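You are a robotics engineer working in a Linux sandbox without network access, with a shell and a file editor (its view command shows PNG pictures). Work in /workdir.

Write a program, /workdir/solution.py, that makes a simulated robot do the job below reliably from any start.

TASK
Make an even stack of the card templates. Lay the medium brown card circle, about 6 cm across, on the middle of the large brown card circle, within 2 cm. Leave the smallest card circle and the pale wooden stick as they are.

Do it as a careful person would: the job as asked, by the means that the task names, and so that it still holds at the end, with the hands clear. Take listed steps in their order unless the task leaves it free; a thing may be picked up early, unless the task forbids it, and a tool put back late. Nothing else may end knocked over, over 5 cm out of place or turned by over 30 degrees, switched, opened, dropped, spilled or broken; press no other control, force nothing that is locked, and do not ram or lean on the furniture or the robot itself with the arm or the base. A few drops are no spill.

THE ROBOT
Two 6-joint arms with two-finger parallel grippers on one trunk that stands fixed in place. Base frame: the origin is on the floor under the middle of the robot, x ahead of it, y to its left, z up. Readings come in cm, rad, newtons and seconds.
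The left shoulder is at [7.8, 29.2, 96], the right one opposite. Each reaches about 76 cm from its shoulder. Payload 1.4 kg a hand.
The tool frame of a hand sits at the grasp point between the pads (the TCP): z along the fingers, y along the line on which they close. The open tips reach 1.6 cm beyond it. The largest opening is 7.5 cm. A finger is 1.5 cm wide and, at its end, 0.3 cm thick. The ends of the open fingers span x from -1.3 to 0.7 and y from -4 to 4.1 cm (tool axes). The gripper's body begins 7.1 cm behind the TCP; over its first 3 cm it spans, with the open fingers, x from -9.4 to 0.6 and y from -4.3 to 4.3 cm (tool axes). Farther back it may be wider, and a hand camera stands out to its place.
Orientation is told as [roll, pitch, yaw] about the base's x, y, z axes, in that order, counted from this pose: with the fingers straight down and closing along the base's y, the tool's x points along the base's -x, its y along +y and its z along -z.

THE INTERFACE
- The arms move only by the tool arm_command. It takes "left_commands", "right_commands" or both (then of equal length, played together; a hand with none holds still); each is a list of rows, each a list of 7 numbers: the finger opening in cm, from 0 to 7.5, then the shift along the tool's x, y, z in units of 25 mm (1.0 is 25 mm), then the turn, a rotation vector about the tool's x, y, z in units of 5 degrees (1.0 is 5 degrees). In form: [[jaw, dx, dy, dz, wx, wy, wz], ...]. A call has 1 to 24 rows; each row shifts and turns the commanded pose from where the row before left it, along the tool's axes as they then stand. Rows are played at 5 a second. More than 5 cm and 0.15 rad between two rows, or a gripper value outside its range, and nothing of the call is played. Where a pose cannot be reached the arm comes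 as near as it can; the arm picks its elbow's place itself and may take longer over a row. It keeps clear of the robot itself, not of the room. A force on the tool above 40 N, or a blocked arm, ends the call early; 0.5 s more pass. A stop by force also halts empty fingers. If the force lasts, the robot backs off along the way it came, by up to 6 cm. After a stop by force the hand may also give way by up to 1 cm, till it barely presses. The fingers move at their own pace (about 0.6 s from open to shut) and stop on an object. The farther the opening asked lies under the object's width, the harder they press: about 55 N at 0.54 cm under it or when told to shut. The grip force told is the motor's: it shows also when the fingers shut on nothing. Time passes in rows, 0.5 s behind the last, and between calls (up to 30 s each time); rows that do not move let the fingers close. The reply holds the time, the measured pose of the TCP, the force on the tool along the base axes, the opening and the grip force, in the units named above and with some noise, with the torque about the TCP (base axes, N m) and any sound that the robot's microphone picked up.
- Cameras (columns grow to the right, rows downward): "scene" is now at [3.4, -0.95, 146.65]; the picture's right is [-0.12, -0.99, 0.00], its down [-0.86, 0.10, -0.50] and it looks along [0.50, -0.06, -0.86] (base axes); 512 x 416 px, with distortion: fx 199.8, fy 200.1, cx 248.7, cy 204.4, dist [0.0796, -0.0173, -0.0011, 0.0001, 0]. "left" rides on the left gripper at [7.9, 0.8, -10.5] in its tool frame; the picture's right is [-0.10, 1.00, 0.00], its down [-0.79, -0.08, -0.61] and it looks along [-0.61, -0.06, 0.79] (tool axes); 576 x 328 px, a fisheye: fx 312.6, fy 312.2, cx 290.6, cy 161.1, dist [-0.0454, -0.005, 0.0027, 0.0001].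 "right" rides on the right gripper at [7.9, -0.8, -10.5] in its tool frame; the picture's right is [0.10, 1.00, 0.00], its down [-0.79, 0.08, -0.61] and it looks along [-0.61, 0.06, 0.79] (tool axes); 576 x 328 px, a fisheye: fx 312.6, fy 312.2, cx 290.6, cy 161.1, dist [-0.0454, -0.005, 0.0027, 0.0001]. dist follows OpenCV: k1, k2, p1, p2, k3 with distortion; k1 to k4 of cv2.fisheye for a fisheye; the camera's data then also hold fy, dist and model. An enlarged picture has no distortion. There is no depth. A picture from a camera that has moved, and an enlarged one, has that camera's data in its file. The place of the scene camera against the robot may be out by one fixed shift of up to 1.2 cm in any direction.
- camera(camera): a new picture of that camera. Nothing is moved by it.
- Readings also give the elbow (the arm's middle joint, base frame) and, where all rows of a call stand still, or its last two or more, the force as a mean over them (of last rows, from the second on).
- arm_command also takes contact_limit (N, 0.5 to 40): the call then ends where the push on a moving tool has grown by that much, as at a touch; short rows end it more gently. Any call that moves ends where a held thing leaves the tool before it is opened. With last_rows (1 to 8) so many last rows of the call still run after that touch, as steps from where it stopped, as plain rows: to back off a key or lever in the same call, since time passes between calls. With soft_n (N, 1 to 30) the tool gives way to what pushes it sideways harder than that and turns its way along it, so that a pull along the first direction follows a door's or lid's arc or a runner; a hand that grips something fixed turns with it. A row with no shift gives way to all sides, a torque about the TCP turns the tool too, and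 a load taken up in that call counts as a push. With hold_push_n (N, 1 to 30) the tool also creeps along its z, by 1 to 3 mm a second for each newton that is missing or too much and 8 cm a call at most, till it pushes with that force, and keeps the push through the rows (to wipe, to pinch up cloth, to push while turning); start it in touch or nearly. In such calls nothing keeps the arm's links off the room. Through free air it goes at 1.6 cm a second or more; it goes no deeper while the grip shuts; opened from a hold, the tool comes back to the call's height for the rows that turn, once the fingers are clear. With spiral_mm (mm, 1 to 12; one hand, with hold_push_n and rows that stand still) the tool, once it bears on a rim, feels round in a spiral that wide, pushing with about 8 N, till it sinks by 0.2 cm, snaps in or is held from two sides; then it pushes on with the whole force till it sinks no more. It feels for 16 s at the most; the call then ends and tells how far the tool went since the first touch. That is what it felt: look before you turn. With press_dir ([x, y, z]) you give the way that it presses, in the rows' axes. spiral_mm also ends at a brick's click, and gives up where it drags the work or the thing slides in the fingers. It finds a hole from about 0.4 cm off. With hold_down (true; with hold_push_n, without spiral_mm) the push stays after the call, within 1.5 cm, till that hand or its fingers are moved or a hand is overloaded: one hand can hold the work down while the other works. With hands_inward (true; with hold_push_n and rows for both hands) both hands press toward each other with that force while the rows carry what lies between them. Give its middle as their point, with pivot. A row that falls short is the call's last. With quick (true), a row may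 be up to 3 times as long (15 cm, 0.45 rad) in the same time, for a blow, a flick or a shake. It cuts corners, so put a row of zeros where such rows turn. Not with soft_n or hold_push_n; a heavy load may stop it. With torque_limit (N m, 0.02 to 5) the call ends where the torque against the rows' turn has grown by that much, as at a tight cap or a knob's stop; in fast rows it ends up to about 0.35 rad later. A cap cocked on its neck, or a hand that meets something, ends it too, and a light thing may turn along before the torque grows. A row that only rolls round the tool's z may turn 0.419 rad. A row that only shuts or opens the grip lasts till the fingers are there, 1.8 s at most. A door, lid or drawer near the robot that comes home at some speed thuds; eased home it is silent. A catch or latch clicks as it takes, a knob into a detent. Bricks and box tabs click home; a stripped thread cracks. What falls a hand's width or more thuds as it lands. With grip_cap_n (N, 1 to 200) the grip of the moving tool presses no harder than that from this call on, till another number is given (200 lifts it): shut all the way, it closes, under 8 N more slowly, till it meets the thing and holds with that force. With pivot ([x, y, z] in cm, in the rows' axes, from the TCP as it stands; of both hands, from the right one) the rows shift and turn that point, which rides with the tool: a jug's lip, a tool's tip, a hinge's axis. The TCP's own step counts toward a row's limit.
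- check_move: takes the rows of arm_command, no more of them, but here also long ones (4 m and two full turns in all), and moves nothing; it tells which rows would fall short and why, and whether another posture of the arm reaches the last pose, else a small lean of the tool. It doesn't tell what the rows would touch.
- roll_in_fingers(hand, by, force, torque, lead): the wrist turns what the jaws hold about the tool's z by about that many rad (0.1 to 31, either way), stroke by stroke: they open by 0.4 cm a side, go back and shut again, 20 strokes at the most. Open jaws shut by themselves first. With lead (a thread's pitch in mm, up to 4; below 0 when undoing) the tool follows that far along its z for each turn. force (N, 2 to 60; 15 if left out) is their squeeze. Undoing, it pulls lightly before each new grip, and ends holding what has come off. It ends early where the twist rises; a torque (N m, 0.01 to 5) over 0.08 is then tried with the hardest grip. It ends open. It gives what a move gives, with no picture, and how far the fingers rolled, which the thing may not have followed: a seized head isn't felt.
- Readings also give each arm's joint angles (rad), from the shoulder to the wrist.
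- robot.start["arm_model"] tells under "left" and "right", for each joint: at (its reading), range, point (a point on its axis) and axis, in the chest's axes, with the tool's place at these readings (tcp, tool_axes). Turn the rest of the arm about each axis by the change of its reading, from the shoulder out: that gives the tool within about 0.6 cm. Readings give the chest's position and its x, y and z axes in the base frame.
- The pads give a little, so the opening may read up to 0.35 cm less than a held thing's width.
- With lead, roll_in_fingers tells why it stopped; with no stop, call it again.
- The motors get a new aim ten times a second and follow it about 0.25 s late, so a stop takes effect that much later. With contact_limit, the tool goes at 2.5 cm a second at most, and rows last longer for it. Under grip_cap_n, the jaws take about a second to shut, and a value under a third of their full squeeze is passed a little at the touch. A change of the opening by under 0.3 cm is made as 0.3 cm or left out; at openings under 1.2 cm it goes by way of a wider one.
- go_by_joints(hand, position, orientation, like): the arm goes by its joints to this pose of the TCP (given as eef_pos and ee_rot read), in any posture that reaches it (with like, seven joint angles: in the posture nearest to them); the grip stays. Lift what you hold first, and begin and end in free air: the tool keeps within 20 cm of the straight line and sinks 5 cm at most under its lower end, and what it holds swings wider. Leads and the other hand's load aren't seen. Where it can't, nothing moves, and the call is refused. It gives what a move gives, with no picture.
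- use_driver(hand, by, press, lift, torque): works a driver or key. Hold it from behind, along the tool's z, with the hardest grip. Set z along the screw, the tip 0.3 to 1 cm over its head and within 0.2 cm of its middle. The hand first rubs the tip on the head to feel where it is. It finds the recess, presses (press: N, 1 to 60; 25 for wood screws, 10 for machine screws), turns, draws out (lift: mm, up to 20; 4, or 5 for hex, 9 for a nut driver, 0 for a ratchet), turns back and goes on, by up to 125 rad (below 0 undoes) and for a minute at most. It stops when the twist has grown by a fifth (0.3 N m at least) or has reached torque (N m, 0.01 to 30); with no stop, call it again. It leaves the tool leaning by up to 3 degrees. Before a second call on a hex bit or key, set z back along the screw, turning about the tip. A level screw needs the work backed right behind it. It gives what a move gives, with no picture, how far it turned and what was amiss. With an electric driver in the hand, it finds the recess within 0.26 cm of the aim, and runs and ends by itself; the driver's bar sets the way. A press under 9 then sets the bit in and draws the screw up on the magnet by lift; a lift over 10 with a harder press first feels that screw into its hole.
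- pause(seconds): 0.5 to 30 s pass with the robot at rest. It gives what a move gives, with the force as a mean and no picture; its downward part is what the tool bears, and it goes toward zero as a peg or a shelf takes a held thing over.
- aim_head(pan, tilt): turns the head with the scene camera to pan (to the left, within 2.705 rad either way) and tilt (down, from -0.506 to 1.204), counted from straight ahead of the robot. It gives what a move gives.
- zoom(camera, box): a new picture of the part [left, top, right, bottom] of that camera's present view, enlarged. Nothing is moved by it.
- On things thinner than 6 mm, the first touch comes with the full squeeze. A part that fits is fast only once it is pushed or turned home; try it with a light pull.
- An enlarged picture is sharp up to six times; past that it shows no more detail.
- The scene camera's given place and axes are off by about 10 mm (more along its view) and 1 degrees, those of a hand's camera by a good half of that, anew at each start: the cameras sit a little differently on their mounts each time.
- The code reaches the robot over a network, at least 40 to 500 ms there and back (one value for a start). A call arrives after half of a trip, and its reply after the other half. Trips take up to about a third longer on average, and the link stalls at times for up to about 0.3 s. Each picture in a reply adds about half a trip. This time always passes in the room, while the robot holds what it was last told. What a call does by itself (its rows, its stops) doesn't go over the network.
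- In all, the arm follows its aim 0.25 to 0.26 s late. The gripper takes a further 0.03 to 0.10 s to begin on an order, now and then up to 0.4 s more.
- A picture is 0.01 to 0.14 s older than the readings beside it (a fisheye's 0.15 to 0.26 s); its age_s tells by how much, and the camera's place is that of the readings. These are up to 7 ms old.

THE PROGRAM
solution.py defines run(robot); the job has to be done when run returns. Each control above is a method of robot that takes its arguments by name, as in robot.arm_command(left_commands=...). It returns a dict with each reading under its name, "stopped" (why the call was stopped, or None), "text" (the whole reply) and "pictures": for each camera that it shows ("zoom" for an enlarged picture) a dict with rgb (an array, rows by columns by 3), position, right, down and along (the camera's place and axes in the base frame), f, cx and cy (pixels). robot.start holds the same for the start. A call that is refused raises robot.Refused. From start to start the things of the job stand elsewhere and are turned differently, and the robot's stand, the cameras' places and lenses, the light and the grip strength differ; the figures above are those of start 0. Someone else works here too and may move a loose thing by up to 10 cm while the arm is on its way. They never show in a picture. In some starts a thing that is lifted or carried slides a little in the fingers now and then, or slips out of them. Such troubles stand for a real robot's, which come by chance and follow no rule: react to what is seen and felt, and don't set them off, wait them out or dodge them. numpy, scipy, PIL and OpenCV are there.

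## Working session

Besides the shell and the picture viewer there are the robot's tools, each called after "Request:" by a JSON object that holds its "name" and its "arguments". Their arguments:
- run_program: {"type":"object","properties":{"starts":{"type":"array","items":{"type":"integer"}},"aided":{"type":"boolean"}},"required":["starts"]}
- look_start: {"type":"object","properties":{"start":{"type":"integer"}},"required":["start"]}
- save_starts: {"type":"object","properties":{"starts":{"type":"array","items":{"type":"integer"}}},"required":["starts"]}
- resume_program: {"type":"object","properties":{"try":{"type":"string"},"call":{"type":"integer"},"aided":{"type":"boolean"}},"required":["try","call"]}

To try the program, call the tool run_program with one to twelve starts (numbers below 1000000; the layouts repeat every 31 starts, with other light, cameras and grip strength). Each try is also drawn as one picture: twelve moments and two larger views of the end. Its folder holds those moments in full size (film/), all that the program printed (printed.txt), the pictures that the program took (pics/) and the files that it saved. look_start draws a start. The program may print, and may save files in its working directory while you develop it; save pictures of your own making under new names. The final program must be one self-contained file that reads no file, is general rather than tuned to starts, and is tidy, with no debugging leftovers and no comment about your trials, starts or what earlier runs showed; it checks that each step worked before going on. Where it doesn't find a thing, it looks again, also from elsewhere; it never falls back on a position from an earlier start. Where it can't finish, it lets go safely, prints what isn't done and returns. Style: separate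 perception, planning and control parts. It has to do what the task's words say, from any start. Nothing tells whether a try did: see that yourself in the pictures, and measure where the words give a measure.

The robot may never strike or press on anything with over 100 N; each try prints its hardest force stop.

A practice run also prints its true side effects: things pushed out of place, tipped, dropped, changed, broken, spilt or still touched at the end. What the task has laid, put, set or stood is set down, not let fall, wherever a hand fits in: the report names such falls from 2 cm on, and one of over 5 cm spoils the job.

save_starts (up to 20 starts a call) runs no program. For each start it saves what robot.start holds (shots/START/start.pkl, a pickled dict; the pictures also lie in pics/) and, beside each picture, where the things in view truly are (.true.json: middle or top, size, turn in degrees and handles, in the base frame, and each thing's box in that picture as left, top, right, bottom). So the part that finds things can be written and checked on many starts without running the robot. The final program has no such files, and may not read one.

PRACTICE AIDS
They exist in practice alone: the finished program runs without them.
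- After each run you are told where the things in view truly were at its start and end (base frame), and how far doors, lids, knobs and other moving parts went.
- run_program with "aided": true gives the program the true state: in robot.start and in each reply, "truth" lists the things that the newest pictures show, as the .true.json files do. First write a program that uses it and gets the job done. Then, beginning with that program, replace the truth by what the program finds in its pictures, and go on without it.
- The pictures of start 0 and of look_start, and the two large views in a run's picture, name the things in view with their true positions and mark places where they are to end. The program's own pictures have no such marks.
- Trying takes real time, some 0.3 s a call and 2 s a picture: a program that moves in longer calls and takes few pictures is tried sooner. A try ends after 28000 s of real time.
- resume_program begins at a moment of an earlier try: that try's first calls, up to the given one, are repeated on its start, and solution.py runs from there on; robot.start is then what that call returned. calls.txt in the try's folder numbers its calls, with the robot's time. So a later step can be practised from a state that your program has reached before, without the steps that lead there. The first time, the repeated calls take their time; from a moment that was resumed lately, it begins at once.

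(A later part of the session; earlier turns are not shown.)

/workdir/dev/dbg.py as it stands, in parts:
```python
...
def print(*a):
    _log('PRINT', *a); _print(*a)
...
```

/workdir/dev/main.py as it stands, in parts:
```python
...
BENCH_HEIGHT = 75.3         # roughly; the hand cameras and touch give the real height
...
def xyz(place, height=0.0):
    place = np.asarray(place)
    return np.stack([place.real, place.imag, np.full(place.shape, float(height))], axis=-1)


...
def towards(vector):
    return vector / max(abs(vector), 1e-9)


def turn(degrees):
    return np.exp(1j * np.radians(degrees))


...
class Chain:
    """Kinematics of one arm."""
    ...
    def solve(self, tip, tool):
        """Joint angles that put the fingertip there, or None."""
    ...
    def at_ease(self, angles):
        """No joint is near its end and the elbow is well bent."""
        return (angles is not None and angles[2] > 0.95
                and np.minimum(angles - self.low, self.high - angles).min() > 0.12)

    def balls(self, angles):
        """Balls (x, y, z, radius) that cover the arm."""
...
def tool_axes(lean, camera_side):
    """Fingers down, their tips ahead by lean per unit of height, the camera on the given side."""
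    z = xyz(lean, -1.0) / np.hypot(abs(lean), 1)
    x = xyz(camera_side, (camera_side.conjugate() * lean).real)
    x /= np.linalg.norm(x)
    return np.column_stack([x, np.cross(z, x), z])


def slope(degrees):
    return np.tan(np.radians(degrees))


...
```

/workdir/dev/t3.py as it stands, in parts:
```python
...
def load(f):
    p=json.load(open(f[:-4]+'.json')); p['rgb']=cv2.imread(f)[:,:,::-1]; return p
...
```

```bash
cd /workdir && grep -h -m1 plan_slider runs/023_start{0,6}/log.txt; grep -h -m1 plan_holder runs/023_start{0,6,7}/log.txt; cat > dev/t11.py <<'EOF'
import pickle,sys,numpy as np,itertools
sys.path.insert(0,'/workdir/dev'); from main import *
np.set_printoptions(precision=2,suppress=True,linewidth=170)
st=pickle.load(open('shots/0/start.pkl','rb'))
Lc,Rc=Chain(st,'left'),Chain(st,'right'); print(Rc.low,Rc.high)
def slider(chain,start,goal,heading,back,cam):
    outward = towards(start - chain.base)
    camera_side = min((heading * turn(cam), heading * turn(-cam)), key=lambda side: abs(side + outward))
    for tilt in range(12, 50, 2):
        tool = tool_axes(heading * slope(back) + outward * slope(tilt), camera_side)
        if all(chain.at_ease(chain.solve(xyz(place, BENCH_HEIGHT + 2), tool)) for place in (start, goal)): return tool
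for L in (33-15j,33+0j,38+0j,43-10j):
  for way,grip in ((-8.6-3.3j,2.06+1.29j),(-9.2-1.4j,2.28+.83j)):
   for back,cam in ((18,75),(30,75),(30,60),(30,90)):
    tool=slider(Lc,L+12.5+9.3j+grip,L+grip,-towards(grip),back,cam)
    if tool is None: print(L,back,cam,'none'); continue
    sweep=np.vstack([Lc.balls(Lc.solve(xyz(p,75.3),tool)) for p in (L-way+grip,L+grip)]); line=''
    for offset in (0,25):
        for lean in (10,18):
            for roll in (-105,-90):
                away=towards(way)*turn(offset); spot=L+away*6.1
                t=tool_axes(-away*slope(lean),towards(Rc.base-spot)*turn(roll))
                B=Rc.balls(Rc.solve(xyz(spot,75.3),t)); D=np.linalg.norm(B[:,None,:3]-sweep[None,:,:3],axis=2)-B[:,None,3]-sweep[None,:,3]
                i,j=np.unravel_index(D.argmin(),D.shape)
                line+= f' {D.min():4.1f}({i},{j%len(B)})'
    print(L,f"{way:.0f}",back,cam,tool[:,2],f"camh {(sweep[5,2]-75.3):.1f}",line)
EOF
python dev/t11.py
```

```text
   plan_slider z=[ 0.37 -0.46 -0.8 ] x=[-0.59  0.55 -0.59] cpu 0.1
   plan_slider z=[ 0.3  -0.39 -0.87] x=[-0.64  0.6  -0.48] cpu 0.1
   plan_holder (-5.07,-3.59) z=[ 0.36  0.25 -0.9 ] x=[-0.19  0.96  0.19] cpu 0.1
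   plan_holder (-6.16,-0.60) z=[ 0.44  0.04 -0.9 ] x=[ 0.76 -0.55  0.34] cpu 0.1
   plan_holder (-4.88,-3.86) z=[ 0.14  0.11 -0.98] x=[-0.15  0.99  0.09] cpu 0.1
[-2.58 -1.54  0.03 -1.54  0.03 -2.06] [3.02 2.06 3.05 1.54 3.11 2.06]
(33-15j) -9-3j 18 75 [ 0.09 -0.43 -0.9 ] camh 9.0   2.1(14,12)  1.5(14,12)  3.2(14,12)  2.6(14,12)  3.4(14,9)  2.6(14,9)  4.6(14,9)  3.8(14,9)
(33-15j) -9-3j 30 75 [-0.01 -0.58 -0.82] camh 7.5   3.8(14,12)  3.1(14,12)  4.9(14,12)  4.2(14,12)  5.1(14,9)  4.3(14,9)  6.3(14,9)  5.5(14,9)
(33-15j) -9-3j 30 60 [-0.01 -0.58 -0.82] camh 8.5   4.1(14,12)  3.5(14,12)  5.2(14,12)  4.6(14,12)  5.8(5,12)  5.2(14,12)  7.2(14,12)  6.3(14,12)
(33-15j) -9-3j 30 90 [-0.04 -0.56 -0.83] camh 7.2   3.0(14,9)  2.5(14,9)  4.2(14,9)  3.7(14,9)  3.8(14,6)  3.2(14,6)  4.9(14,6)  4.3(14,6)
(33-15j) -9-1j 18 75 [ 0.12 -0.43 -0.89] camh 8.5   0.5(14,12)  0.0(14,12)  1.6(14,12)  1.2(14,12)  1.7(14,9)  1.1(14,9)  2.9(14,9)  2.3(14,9)
(33-15j) -9-1j 30 75 [ 0.01 -0.55 -0.83] camh 7.3   2.1(14,12)  1.5(14,12)  3.1(14,12)  2.6(14,12)  3.3(14,9)  2.6(14,9)  4.5(14,9)  3.8(14,9)
(33-15j) -9-1j 30 60 [ 0.01 -0.55 -0.83] camh 7.9   2.3(14,12)  1.9(14,12)  3.4(14,12)  3.0(14,12)  4.3(14,9)  3.6(14,12)  5.4(14,12)  4.7(14,12)
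(33-15j) -9-1j 30 90 [-0.02 -0.53 -0.85] camh 7.3   1.4(14,9)  1.0(11,6)  2.5(14,9)  1.6(8,6)  2.2(14,6)  1.8(14,6)  3.2(14,6)  2.8(14,6)
(33+0j) -9-3j 18 75 [-0.08 -0.25 -0.96] camh 12.0   1.6(14,12)  0.1(8,9)  2.8(11,12)  1.3(8,9)  2.1(14,12)  1.5(8,6)  3.3(14,12)  2.7(8,6)
(33+0j) -9-3j 30 75 [-0.14 -0.41 -0.9 ] camh 10.5   2.8(14,12)  1.7(8,9)  4.0(14,12)  2.7(8,9)  3.7(14,12)  3.1(11,9)  4.9(14,12)  4.3(11,9)
(33+0j) -9-3j 30 60 [-0.11 -0.43 -0.9 ] camh 11.1   3.3(14,12)  2.3(11,12)  4.5(14,12)  3.4(11,12)  3.9(14,12)  3.4(14,12)  5.1(14,12)  4.7(14,12)
(33+0j) -9-3j 30 90 [-0.14 -0.41 -0.9 ] camh 9.7   2.1(8,6)  0.2(8,6)  3.1(8,6)  1.2(8,6)  2.6(14,9)  1.7(11,6)  3.8(14,9)  2.8(11,6)
(33+0j) -9-1j 18 75 [-0.08 -0.21 -0.97] camh 12.0  -0.2(8,9) -1.8(8,9)  0.9(8,9) -0.3(8,9)  1.1(11,9) -0.7(8,6)  2.3(11,9)  0.4(8,6)
(33+0j) -9-1j 30 75 [-0.13 -0.36 -0.92] camh 10.5   1.1(8,9) -0.9(8,9)  2.1(8,9)  0.3(8,9)  2.4(14,12)  0.5(8,6)  3.6(14,12)  1.6(8,6)
(33+0j) -9-1j 30 60 [-0.09 -0.38 -0.92] camh 10.9   1.5(11,12)  0.2(8,9)  2.5(11,12)  1.1(8,12)  2.6(14,12)  2.3(11,12)  3.8(14,12)  3.3(8,9)
(33+0j) -9-1j 30 90 [-0.16 -0.34 -0.92] camh 10.1  -0.3(8,6) -1.7(8,9)  0.7(8,6) -0.6(8,9)  1.1(11,6) -0.7(8,6)  2.1(11,6)  0.1(8,6)
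(38+0j) -9-3j 18 75 [ 0.09 -0.31 -0.95] camh 10.4   0.7(14,12)  0.4(14,12)  1.8(14,12)  1.5(11,12)  1.6(14,9)  1.3(14,9)  2.8(14,9)  2.5(14,9)
(38+0j) -9-3j 30 75 [ 0.04 -0.47 -0.88] camh 8.9   2.0(14,12)  1.6(14,12)  3.1(14,12)  2.8(14,12)  3.0(14,9)  2.6(14,9)  4.2(14,9)  3.7(14,9)
(38+0j) -9-3j 30 60 [ 0.08 -0.48 -0.87] camh 9.2   2.2(14,12)  1.9(14,12)  3.4(14,12)  3.1(14,12)  3.8(14,12)  3.1(14,12)  4.9(14,12)  4.2(14,12)
(38+0j) -9-3j 30 90 [ 0.   -0.46 -0.89] camh 8.7   1.8(14,9)  0.5(8,6)  3.0(14,9)  1.3(8,6)  2.2(14,6)  1.7(11,6)  3.3(14,6)  2.8(11,6)
(38+0j) -9-1j 18 75 [ 0.1  -0.27 -0.96] camh 10.5  -0.3(14,12) -2.1(8,9)  0.9(11,12) -1.1(8,9)  0.6(14,9) -0.6(8,6)  1.7(14,9)  0.4(8,6)
(38+0j) -9-1j 30 75 [ 0.07 -0.42 -0.91] camh 9.0   0.4(14,12) -0.8(8,6)  1.5(14,12) -0.0(8,9)  1.4(14,9)  1.0(11,6)  2.5(14,9)  1.9(8,6)
(38+0j) -9-1j 30 60 [ 0.07 -0.42 -0.91] camh 9.4   0.9(14,12) -0.0(11,12)  2.1(14,12)  1.0(11,12)  2.1(14,12)  1.5(14,12)  3.2(14,12)  2.7(14,12)
(38+0j) -9-1j 30 90 [ 0.03 -0.4  -0.91] camh 9.1  -0.4(8,6) -2.1(8,6)  0.2(8,6) -1.6(8,6)  0.6(14,9) -0.5(11,6)  1.7(11,6)  0.5(11,6)
(43-10j) -9-3j 18 75 [ 0.33 -0.46 -0.82] camh 6.5   1.0(14,9)  0.4(14,9)  2.1(14,9)  1.6(14,9)  2.6(14,6)  1.8(14,9)  3.7(14,6)  3.0(14,9)
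(43-10j) -9-3j 30 75 [ 0.26 -0.6  -0.76] camh 5.1   2.3(14,9)  1.6(14,9)  3.3(14,9)  2.7(14,9)  4.0(14,6)  3.3(14,6)  5.1(14,6)  4.3(14,6)
(43-10j) -9-3j 30 60 [ 0.26 -0.6  -0.76] camh 5.6   3.1(14,12)  2.2(14,12)  3.9(14,12)  3.2(14,12)  4.3(5,12)  4.1(14,9)  5.7(5,12)  5.2(14,9)
(43-10j) -9-3j 30 90 [ 0.26 -0.6  -0.76] camh 4.9   1.5(14,9)  0.8(14,9)  2.5(14,9)  1.8(14,9)  2.8(14,6)  2.0(14,6)  3.9(14,6)  3.1(14,6)
(43-10j) -9-1j 18 75 [ 0.35 -0.44 -0.83] camh 6.6  -0.8(14,9) -1.0(14,12)  0.4(14,9) -0.1(11,9)  0.7(14,9) -0.2(14,9)  1.7(14,9)  1.0(14,9)
(43-10j) -9-1j 30 75 [ 0.28 -0.56 -0.78] camh 5.5   0.2(14,9) -0.2(14,9)  1.3(14,9)  1.0(14,9)  1.9(14,6)  1.2(14,9)  3.0(14,6)  2.3(14,9)
(43-10j) -9-1j 30 60 [ 0.32 -0.57 -0.76] camh 5.1   0.9(14,12)  0.1(14,12)  1.7(14,12)  1.0(14,12)  2.7(14,9)  1.9(14,9)  3.8(14,9)  3.0(14,9)
(43-10j) -9-1j 30 90 [ 0.28 -0.56 -0.78] camh 5.4  -0.7(14,9) -1.2(14,9)  0.3(14,9) -0.1(11,6)  0.6(14,6) -0.0(14,6)  1.5(14,6)  0.9(14,6)
```

```bash
cd /workdir; cat dev/main.py | sed -n 1,480p
```

```text
"""Stack the medium card circle on the middle of the large one.

Card this thin cannot be pinched up, so it is slid with the shut fingertips.
Pressing on its trailing rim lifts its leading rim a little; brought against the
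large card at a slant, that rim rides up. The other hand then holds the large
card still while the medium one is slid to its middle.

Lengths are in cm, forces in N, angles in rad. A place on the work surface is a
complex number x + iy in the base frame, and a direction is one of length 1.
"""
import copy
import itertools
from dataclasses import dataclass

import cv2
import numpy as np
from scipy.ndimage import gaussian_filter, map_coordinates, minimum_filter
from scipy.optimize import least_squares
from scipy.spatial.transform import Rotation

MEDIUM_RADIUS = 3.0         # roughly, from the task; the pictures give the real sizes
BENCH_HEIGHT = 75.3         # roughly; the hand cameras and touch give the real height
CENTRED = 1.2               # the task allows 2 cm
TIP = np.array([0.2, 0.0, 1.6])     # end of the shut fingers, in the tool frame
UP = np.array([0.0, 0.0, 1.0])


class Setback(Exception):
    """A step did not work: let go, look again and start from what is there."""


def xyz(place, height=0.0):
    place = np.asarray(place)
    return np.stack([place.real, place.imag, np.full(place.shape, float(height))], axis=-1)


def flat(point):
    return complex(point[0], point[1])


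def towards(vector):
    return vector / max(abs(vector), 1e-9)


def turn(degrees):
    return np.exp(1j * np.radians(degrees))


def rotation(vector):
    return cv2.Rodrigues(np.asarray(vector, float))[0]


# ---------------------------------------------------------------- perception

WARM = 0.3                  # log(red / blue) of card and of wood lies above this


@dataclass(frozen=True)
class Disc:
    centre: complex
    radius: float

    def at(self, centre):
        return Disc(complex(centre), self.radius)

    def overlap(self, other):
        """How far the two rims reach into each other; negative for a gap."""
        return self.radius + other.radius - abs(self.centre - other.centre)


class Grid:
    """A square of evenly spaced places on the work surface."""

    def __init__(self, centre, half, cell):
        steps = np.arange(-round(half / cell), round(half / cell) + 1) * cell
        self.cell = cell
        self.places = centre + steps[None, :] + 1j * steps[:, None]

    def lookup(self, image, places):
        index = (np.asarray(places) - self.places[0, 0]) / self.cell
        return map_coordinates(image, [index.imag, index.real], order=1)

    def peak(self, image, around, reach):
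        image = np.where(abs(self.places - around) <= reach, image, -np.inf)
        best = np.unravel_index(image.argmax(), image.shape)
        return image[best], self.places[best]


class View:
    """A picture, its camera, and the height at which the cards lie in it."""

    def __init__(self, picture, height=BENCH_HEIGHT):
        smooth = cv2.GaussianBlur(picture["rgb"].astype(np.float32), (0, 0), 0.7)
        red, green, blue = np.log(smooth + 4).transpose(2, 0, 1)
        self.warmth = red - blue
        self.tint = green - (red + blue) / 2
        self.light = (red + green + blue) / 3
        self.edges = card_edges(self.warmth, self.light, 1.2)
        self.height = height
        self.origin = np.array(picture["position"], float)
        self.axes = np.array([picture[axis] for axis in ("right", "down", "along")], float)
        self.lens = np.array([[picture["f"], 0, picture["cx"]],
                              [0, picture.get("fy", picture["f"]), picture["cy"]], [0, 0, 1.0]])
        self.distortion = np.array(picture.get("dist", np.zeros(5)), float)
        self.model = cv2.fisheye if picture.get("model") == "fisheye" else cv2

    def turned(self, vector, pivot, height):
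        """The same picture with its camera turned about pivot."""
        view, matrix = copy.copy(self), rotation(vector)
        view.origin = pivot + matrix @ (self.origin - pivot)
        view.axes = self.axes @ matrix.T
        view.height = height
        return view

    def pixels(self, points):
        local = (np.reshape(points, (-1, 3)) - self.origin) @ self.axes.T
        pixels = self.model.projectPoints(local[None], np.zeros(3), np.zeros(3),
                                          self.lens, self.distortion)[0].reshape(-1, 2)
        pixels[local[:, 2] < 1] = -1e3
        return pixels.reshape(np.shape(points)[:-1] + (2,))

    def ray(self, pixel):
        ideal = self.model.undistortPoints(np.array([[pixel]], float), self.lens, self.distortion)
        ray = np.append(ideal, 1.0) @ self.axes
        return ray / np.linalg.norm(ray)

    def surface_pixels(self, places):
        return self.pixels(xyz(places, self.height))

    def from_above(self, grid):
        """Warmth, tint and light at the grid's places; NaN outside the picture."""
        pixels = self.surface_pixels(grid.places)
        return [sample(channel, pixels) for channel in (self.warmth, self.tint, self.light)]


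def sample(channel, pixels):
    return cv2.remap(np.ascontiguousarray(channel), pixels.astype(np.float32), None, cv2.INTER_LINEAR,
                     borderMode=cv2.BORDER_CONSTANT, borderValue=np.nan)


def card_edges(warmth, light, blur):
    """A field that points out of a card along its rim: to colder colours or, on wood, to lighter ones."""
    def gradient(channel):
        return blur * (gaussian_filter(channel, blur, order=(0, 1)) + 1j * gaussian_filter(channel, blur, order=(1, 0)))

    on_wood = minimum_filter(np.nan_to_num(warmth), round(6 * blur) + 1) > WARM
    return np.nan_to_num(2 * on_wood * gradient(light) - gradient(warmth))


def ring_match(field, cell, radius, width, order=1):
    """How well the field's phase is order times the outward direction of a ring about each place."""
    offsets = Grid(0, radius + 2.5 * width, cell).places
    ring = np.exp(-((abs(offsets) - radius) / width) ** 2)
    ring = ring / ring.sum() * np.exp(1j * order * np.angle(offsets))
    return cv2.filter2D(field.real, -1, ring.real) + cv2.filter2D(field.imag, -1, ring.imag)


def spot_disc(view, around, reach, radii, beside=None):
    """Roughly, the card of one of these radii that stands out most; beside is one of the same stock."""
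    grid = Grid(around, reach + 1.3 * max(radii), min(radii) / 24)
    warmth, tint, light = view.from_above(grid)
    edges = card_edges(warmth, light, 1.2)
    edges /= abs(edges) + 0.1
    likeness = 1.0
    if beside:
        inside = abs(grid.places - beside.centre) < beside.radius + 0.3
        edges[inside] = 0
        unlike = np.hypot(warmth - np.nanmedian(warmth[inside]), 3 * (tint - np.nanmedian(tint[inside])))
        likeness = cv2.blur((unlike < 0.15).astype(float), (28, 28))
    found = [(*grid.peak(likeness * ring_match(edges, grid.cell, radius, 0.05 * radius), around, reach), radius)
             for radius in radii]
    _, centre, radius = max(found, key=lambda entry: entry[0])
    return Disc(centre, radius)


SPOKES = turn(np.arange(0, 360, 3))


def rim_pixels(view, disc, window):
    """Where the card ends near the disc's rim: the spokes that show it, the pixels, the normals."""
    rim = view.surface_pixels(disc.centre + disc.radius * SPOKES)
    along = view.surface_pixels(disc.centre + disc.radius * SPOKES * turn(1)) - rim
    normals = np.c_[-along[:, 1], along[:, 0]] / (np.linalg.norm(along, axis=1)[:, None] + 1e-9)
    lines = rim[:, None] + normals[:, None] * np.arange(-window, window + 0.1, 0.25)[None, :, None]
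    strength = np.nan_to_num(sample(view.edges.real, lines) * normals[:, :1] + sample(view.edges.imag, lines) * normals[:, 1:])
    pixels = lines[np.arange(len(SPOKES)), strength.argmax(axis=1)]
    sides = np.stack([pixels - 4 * normals, pixels + 4 * normals])
    warmth, light = sample(view.warmth, sides), sample(view.light, sides)
    shown = (strength.max(axis=1) > 0.06) & (warmth[0] > WARM) & (light[0] - light[1] < 0.5)
    return SPOKES[shown], pixels[shown], normals[shown]


def fit_rims(model, values, spreads):
    """Fit the values of model, which maps them to (view, discs), to the rims in the picture.

    Returns the values and, for each disc, the share of its rim that agrees with them."""
    prior = values = np.array(values, float)
    for window, tolerance in ((12, 4.0), (8, 2.0), (4, 0.8), (3, 0.6)):
        view, discs = model(values)
        rims = [rim_pixels(view, disc, window) for disc in discs]

        def misses(trial):
            view, discs = model(trial)
            return [((view.surface_pixels(disc.centre + disc.radius * spokes) - pixels) * normals).sum(1)
                    if len(spokes) else np.zeros(0)
                    for disc, (spokes, pixels, normals) in zip(discs, rims)]

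        def residuals(trial):
            return np.concatenate([*misses(trial), tolerance * (trial - prior) / spreads])

        values = least_squares(residuals, values, loss="cauchy", f_scale=tolerance, x_scale=spreads).x
    return values, [np.sum(abs(miss) < 1.2) / len(SPOKES) for miss in misses(values)]


def measure_disc(view, rough):
    """The disc's exact place and size, or None if its rim does not show."""
    def model(values):
        return view, [Disc(flat(values), values[2])]

    values, (support,) = fit_rims(model, [rough.centre.real, rough.centre.imag, rough.radius], np.ones(3))
    return model(values)[1][0] if support > 0.35 else None


def find_outline(view, large, expected, reach):
    """The medium card on the large one, from the thin shadow along its rim, or None."""
    grid = Grid(expected.centre, reach + expected.radius + 0.5, 0.05)
    warmth, _, light = view.from_above(grid)
    on_large = (abs(grid.places - large.centre) < large.radius) & (warmth > WARM)
    on_large = cv2.erode(on_large.astype(np.uint8), np.ones((11, 11))) > 0
    if not on_large.any():
        return None
    xx, xy, yy = (gaussian_filter(np.nan_to_num(light), 1.6, order=order)
                  for order in ((0, 2), (1, 1), (2, 0)))
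    line = xx - yy + 2j * xy        # across a dark line: its phase is twice the normal's angle
    line = on_large * line / (abs(line) + 3 * np.median(abs(line[on_large])) + 1e-9)
    score, centre = grid.peak(ring_match(line, grid.cell, expected.radius, 0.07, order=2), expected.centre, reach)
    return expected.at(centre) if score > 0.1 else None


def find_fingertip(view, guess):
    """The pixel of the shut fingers' apex; they rise dark from the picture's lower edge."""
    column, row = np.round(guess).astype(int)
    half = 35
    patch = np.exp(view.light[row - half:row + 2 * half, column - half:column + half])
    finger, ground = np.median(patch[-10:, half - 12:half + 12]), np.median(patch[:10])
    _, labels = cv2.connectedComponents((patch < finger + 0.3 * (ground - finger)).astype(np.uint8))
    label = np.bincount(labels[-1], labels[-1] > 0).argmax()
    rows, columns = np.nonzero(labels == label)
    if label == 0 or rows.min() == 0:
        return None
    return np.array([column - half + columns[rows <= rows.min() + 1].mean(), row - half + rows.min()])


class Layout:
    """The two cards and how much room there is around them, from one view from afar."""

    def __init__(self, view, large, medium):
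        self.large, self.medium = large, medium
        self.grid = Grid((large.centre + medium.centre) / 2, 24, 0.15)
        warmth, tint, light = view.from_above(self.grid)
        beyond = np.minimum(*(abs(self.grid.places - disc.centre) - disc.radius for disc in (large, medium)))
        border = (beyond > 0.4) & (beyond < 1.2)
        warmth, tint, light = (channel - np.nanmedian(channel[border]) for channel in (warmth, tint, light))
        solid = (warmth > 0.3) | (light < -1.1) | np.isnan(light)
        cloth = np.hypot(warmth, 2 * tint) > 0.3
        self.solid_distance, self.cloth_distance = (
            self._distance(mask & (beyond > 0.3)) for mask in (solid, cloth))

    def _distance(self, mask):
        mask = cv2.morphologyEx(mask.astype(np.uint8), cv2.MORPH_OPEN, np.ones((3, 3)))
        return cv2.distanceTransform(1 - mask, cv2.DIST_L2, cv2.DIST_MASK_PRECISE) * self.grid.cell

    def room(self, places):
        """Distances to the nearest solid thing and to the nearest sheet of cloth."""
        return self.grid.lookup(self.solid_distance, places), self.grid.lookup(self.cloth_distance, places)


def find_large(view, around, reach):
    return measure_disc(view, spot_disc(view, around, reach, MEDIUM_RADIUS * np.arange(1.8, 3.7, 0.1)))


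def find_medium_beside(view, large):
    sizes = MEDIUM_RADIUS * np.array([0.92, 1.0, 1.08])
    medium = measure_disc(view, spot_disc(view, large.centre, 28, sizes, beside=large))
    return medium if medium and abs(medium.radius / MEDIUM_RADIUS - 1) < 0.17 else None


def has_changed(before, after, grid, balls):
    """Whether a brown or wooden thing came or went, where the arm (as balls) hides neither view."""
    difference = abs(np.nan_to_num(before.from_above(grid)[0] - after.from_above(grid)[0]))
    rays = xyz(grid.places, after.height) - after.origin
    rays /= np.linalg.norm(rays, axis=-1, keepdims=True)
    for ball in balls:
        difference[np.linalg.norm(np.cross(rays, ball[:3] - after.origin), axis=-1) < ball[3] + 3] = 0
    changed = cv2.erode((difference > 0.35).astype(np.uint8), np.ones((4, 4)))
    return changed.sum() * grid.cell ** 2 > 1.0


class Tracker:
    """Follows the cards in one hand's pictures, measured from that hand's own fingertip.

    The arm's readings are some degrees off, so each picture is levelled by the cards' rims."""

    def __init__(self, layout):
        self.large, self.medium, self.height = layout.large, layout.medium, BENCH_HEIGHT
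        self.bearing = towards(layout.large.centre - layout.medium.centre)
        self.tilt, self.yaw = np.zeros(2), 0.0
        self.tip_pixel = self.tip_range = self.view = None
        self.reach = 6.0

    def update(self, picture, tip, touching, follow_medium):
        rim_shows = follow_medium and self.medium.overlap(self.large) < 3.6
        expected = self.medium
        shown = self._level(self._anchored(View(picture, self.height), tip), tip, rim_shows)
        if follow_medium and not rim_shows:
            expected = expected if touching else self.medium
            self.medium = find_outline(self.view, self.large, expected, 1.0) or expected
        if touching:
            self._rescale(tip)
        if shown and self.bearing:
            self._align(tip)
        self.reach = 2.5

    def _anchored(self, view, tip):
        """Move the camera so that the fingertip in the picture is where the arm reads it."""
        nominal = view.pixels(tip)
        seen = find_fingertip(view, nominal)
        if seen is not None:
            self.tip_pixel = seen
        if self.tip_range is None:
            self.tip_range = np.linalg.norm(tip - view.origin)
        view.origin = tip - self.tip_range * view.ray(nominal if self.tip_pixel is None else self.tip_pixel)
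        return view

    def _level(self, view, tip, follow_medium):
        """Level the view and place the cards; tells whether both were measured."""
        rough = view.turned([*self.tilt, self.yaw], tip, self.height)
        discs = [self.large, self.medium] if follow_medium else [self.large]
        guesses = [spot_disc(rough, disc.centre, self.reach, disc.radius * np.array([0.94, 1.0, 1.06])).centre
                   for disc in discs]

        def model(values):
            moved = [disc.at(flat(pair)) for disc, pair in zip(discs, values[3:].reshape(-1, 2))]
            return view.turned([*values[:2], self.yaw], tip, values[2]), moved

        values, support = fit_rims(model, [*self.tilt, self.height, *xyz(guesses)[:, :2].ravel()],
                                   np.array([0.05, 0.05, 1.0] + [2.0, 2.0] * len(discs)))
        if support[-1] < 0.25:
            raise Setback("the hand's camera does not show the card where it should be")
        self.tilt, self.height = values[:2], values[2]
        self.view, found = model(values)
        drift = found[-1].centre - discs[-1].centre
        self.large = found[0] if support[0] > 0.15 else self.large.at(self.large.centre + drift)
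        self.medium = self.medium.at(self.medium.centre + drift)
        self.support = support
        return follow_medium and support[0] > 0.15

    def _rescale(self, tip):
        """The tip is on the cards: slide the camera along its ray to the tip until that shows."""
        ray = (tip - self.view.origin) / self.tip_range
        extra = (self.height - tip[2]) / ray[2]
        if abs(extra) > 2.0:
            raise Setback("the fingertip is not on the surface")
        self.tip_range += extra
        self.height = self.view.height = tip[2]
        self.view.origin = self.view.origin - extra * ray
        self.large, self.medium = (disc.at(disc.centre - extra * flat(ray)) for disc in (self.large, self.medium))

    def _align(self, tip):
        """Turn about the vertical so that the cards bear on each other as they did from afar."""
        correction = self.bearing / towards(self.large.centre - self.medium.centre)
        self.yaw += np.angle(correction)
        self.large, self.medium = (disc.at(flat(tip) + (disc.centre - flat(tip)) * correction)
                                   for disc in (self.large, self.medium))
        self.bearing = None


# ------------------------------------------------------------------ planning

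# Balls (x, y, z, radius) that cover a hand, in the tool frame.
HAND_BALLS = np.array(
    [(0, 0, 1, 0.7), (-1.2, 0, -1.5, 1.6), (-2, 0, -3.8, 2.4), (-6.3, 0, -4.3, 2.4),
     (4, 0, -11, 1.5), (8.3, 0, -11.8, 2.4)]
    + [(x, y, -6.7, 2.0) for x in (-7.8, -4.4, -1) for y in (-3.2, 0, 3.2)]
    + [(-4.4, 0, z, 3.1) for z in (-10, -13, -16)])
STANDOFF = 12.0             # a hand comes and goes along its fingers from this far back


class Chain:
    """Kinematics of one arm."""

    def __init__(self, start, side):
        model = start["arm_model"][side]
        chest, axes = np.array(start["chest position"]), np.array(start["chest axes"])
        ranges = np.array(model["range"])
        self.moving = ranges[:, 1] > ranges[:, 0]
        self.low, self.high = ranges[self.moving].T
        self.home = np.array(model["at"])[self.moving]
        self.points = np.array(model["point"])[self.moving] @ axes + chest
        self.axes = np.array(model["axis"])[self.moving] @ axes
        self.tcp = np.array(model["tcp"]) @ axes + chest
        self.tool = Rotation.from_matrix((np.array(model["tool_axes"]) @ axes).T).as_matrix()
        self.base = flat(self.points[0])

    def forward(self, angles):
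        """The TCP, the tool's axes (as columns), and each joint's point and axis."""
        matrix, shift, points, axes = np.eye(3), np.zeros(3), [], []
        for point, axis, angle in zip(self.points, self.axes, angles - self.home):
            points.append(matrix @ point + shift)
            axes.append(matrix @ axis)
            matrix = matrix @ rotation(axis / np.linalg.norm(axis) * angle)
            shift = points[-1] - matrix @ point
        return matrix @ self.tcp + shift, matrix @ self.tool, np.array(points), np.array(axes)

    def jacobian(self, angles):
        """The fingertip's shift and turn for each joint."""
        tcp, tool, points, axes = self.forward(angles)
        return np.vstack([np.cross(axes, tcp + tool @ TIP - points).T, axes.T])

    def solve(self, tip, tool):
        """Joint angles that put the fingertip there, or None."""
        angles, weights = self.home, np.repeat([1.0, 20.0], 3)
        for _ in range(40):
            tcp, now, _, _ = self.forward(angles)
            error = weights * np.r_[tip - tcp - now @ TIP, cv2.Rodrigues(tool @ now.T)[0].ravel()]
            if np.linalg.norm(error) < 0.01:
                return angles
            jacobian = weights[:, None] * self.jacobian(angles)
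            step = np.linalg.solve(jacobian.T @ jacobian + 0.5 * np.eye(6), jacobian.T @ error)
            angles = np.clip(angles + step * min(1, 0.4 / abs(step).max()), self.low, self.high)
        return None

    def at_ease(self, angles):
        """No joint is near its end and the elbow is well bent."""
        return (angles is not None and angles[2] > 0.95
                and np.minimum(angles - self.low, self.high - angles).min() > 0.12)

    def balls(self, angles):
        """Balls (x, y, z, radius) that cover the arm."""
        tcp, tool, (_, shoulder, elbow, wrist, knuckle, _), axes = self.forward(angles)
        links = [(shoulder, elbow, 6.0), (elbow, wrist, 4.2), (wrist, knuckle, 3.5),
                 (knuckle - 2 * axes[4], knuckle + 2 * axes[4], 3.3)]
        return np.vstack([np.c_[HAND_BALLS[:, :3] @ tool.T + tcp, HAND_BALLS[:, 3]]]
                         + [np.linspace([*a, radius], [*b, radius], 7) for a, b, radius in links])


def clearance(first, second):
    between = np.linalg.norm(first[:, None, :3] - second[None, :, :3], axis=2)
    return (between - first[:, None, 3] - second[None, :, 3]).min()


def tool_axes(lean, camera_side):
    """Fingers down, their tips ahead by lean per unit of height, the camera on the given side."""
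    z = xyz(lean, -1.0) / np.hypot(abs(lean), 1)
    x = xyz(camera_side, (camera_side.conjugate() * lean).real)
    x /= np.linalg.norm(x)
    return np.column_stack([x, np.cross(z, x), z])


def slope(degrees):
    return np.tan(np.radians(degrees))


def plan_slider(chain, start, goal, heading):
    """Tool axes for sliding: leaning back from the goal, the camera looking across the way."""
    outward = towards(start - chain.base)
    camera_side = min((heading * turn(75), heading * turn(-75)), key=lambda side: abs(side + outward))
    for tilt in range(12, 50, 2):
        tool = tool_axes(heading * slope(18) + outward * slope(tilt), camera_side)
        if all(chain.at_ease(chain.solve(xyz(place, BENCH_HEIGHT + 2), tool)) for place in (start, goal)):
            return tool
    raise Setback("the medium card is out of reach")


def plan_holder(chain, large, medium, heading, other_arm):
    """A spot on the large card in line with the slide, and tool axes, clear of the other arm."""
    options = []
    for side, offset, lean, roll in itertools.product((1, -1), (0, -15, 15), (10, 18, 26), (-105, 0, 105)):
        away = side * heading * turn(offset)
        spot = large.centre + away * (large.radius - 2.0)
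```

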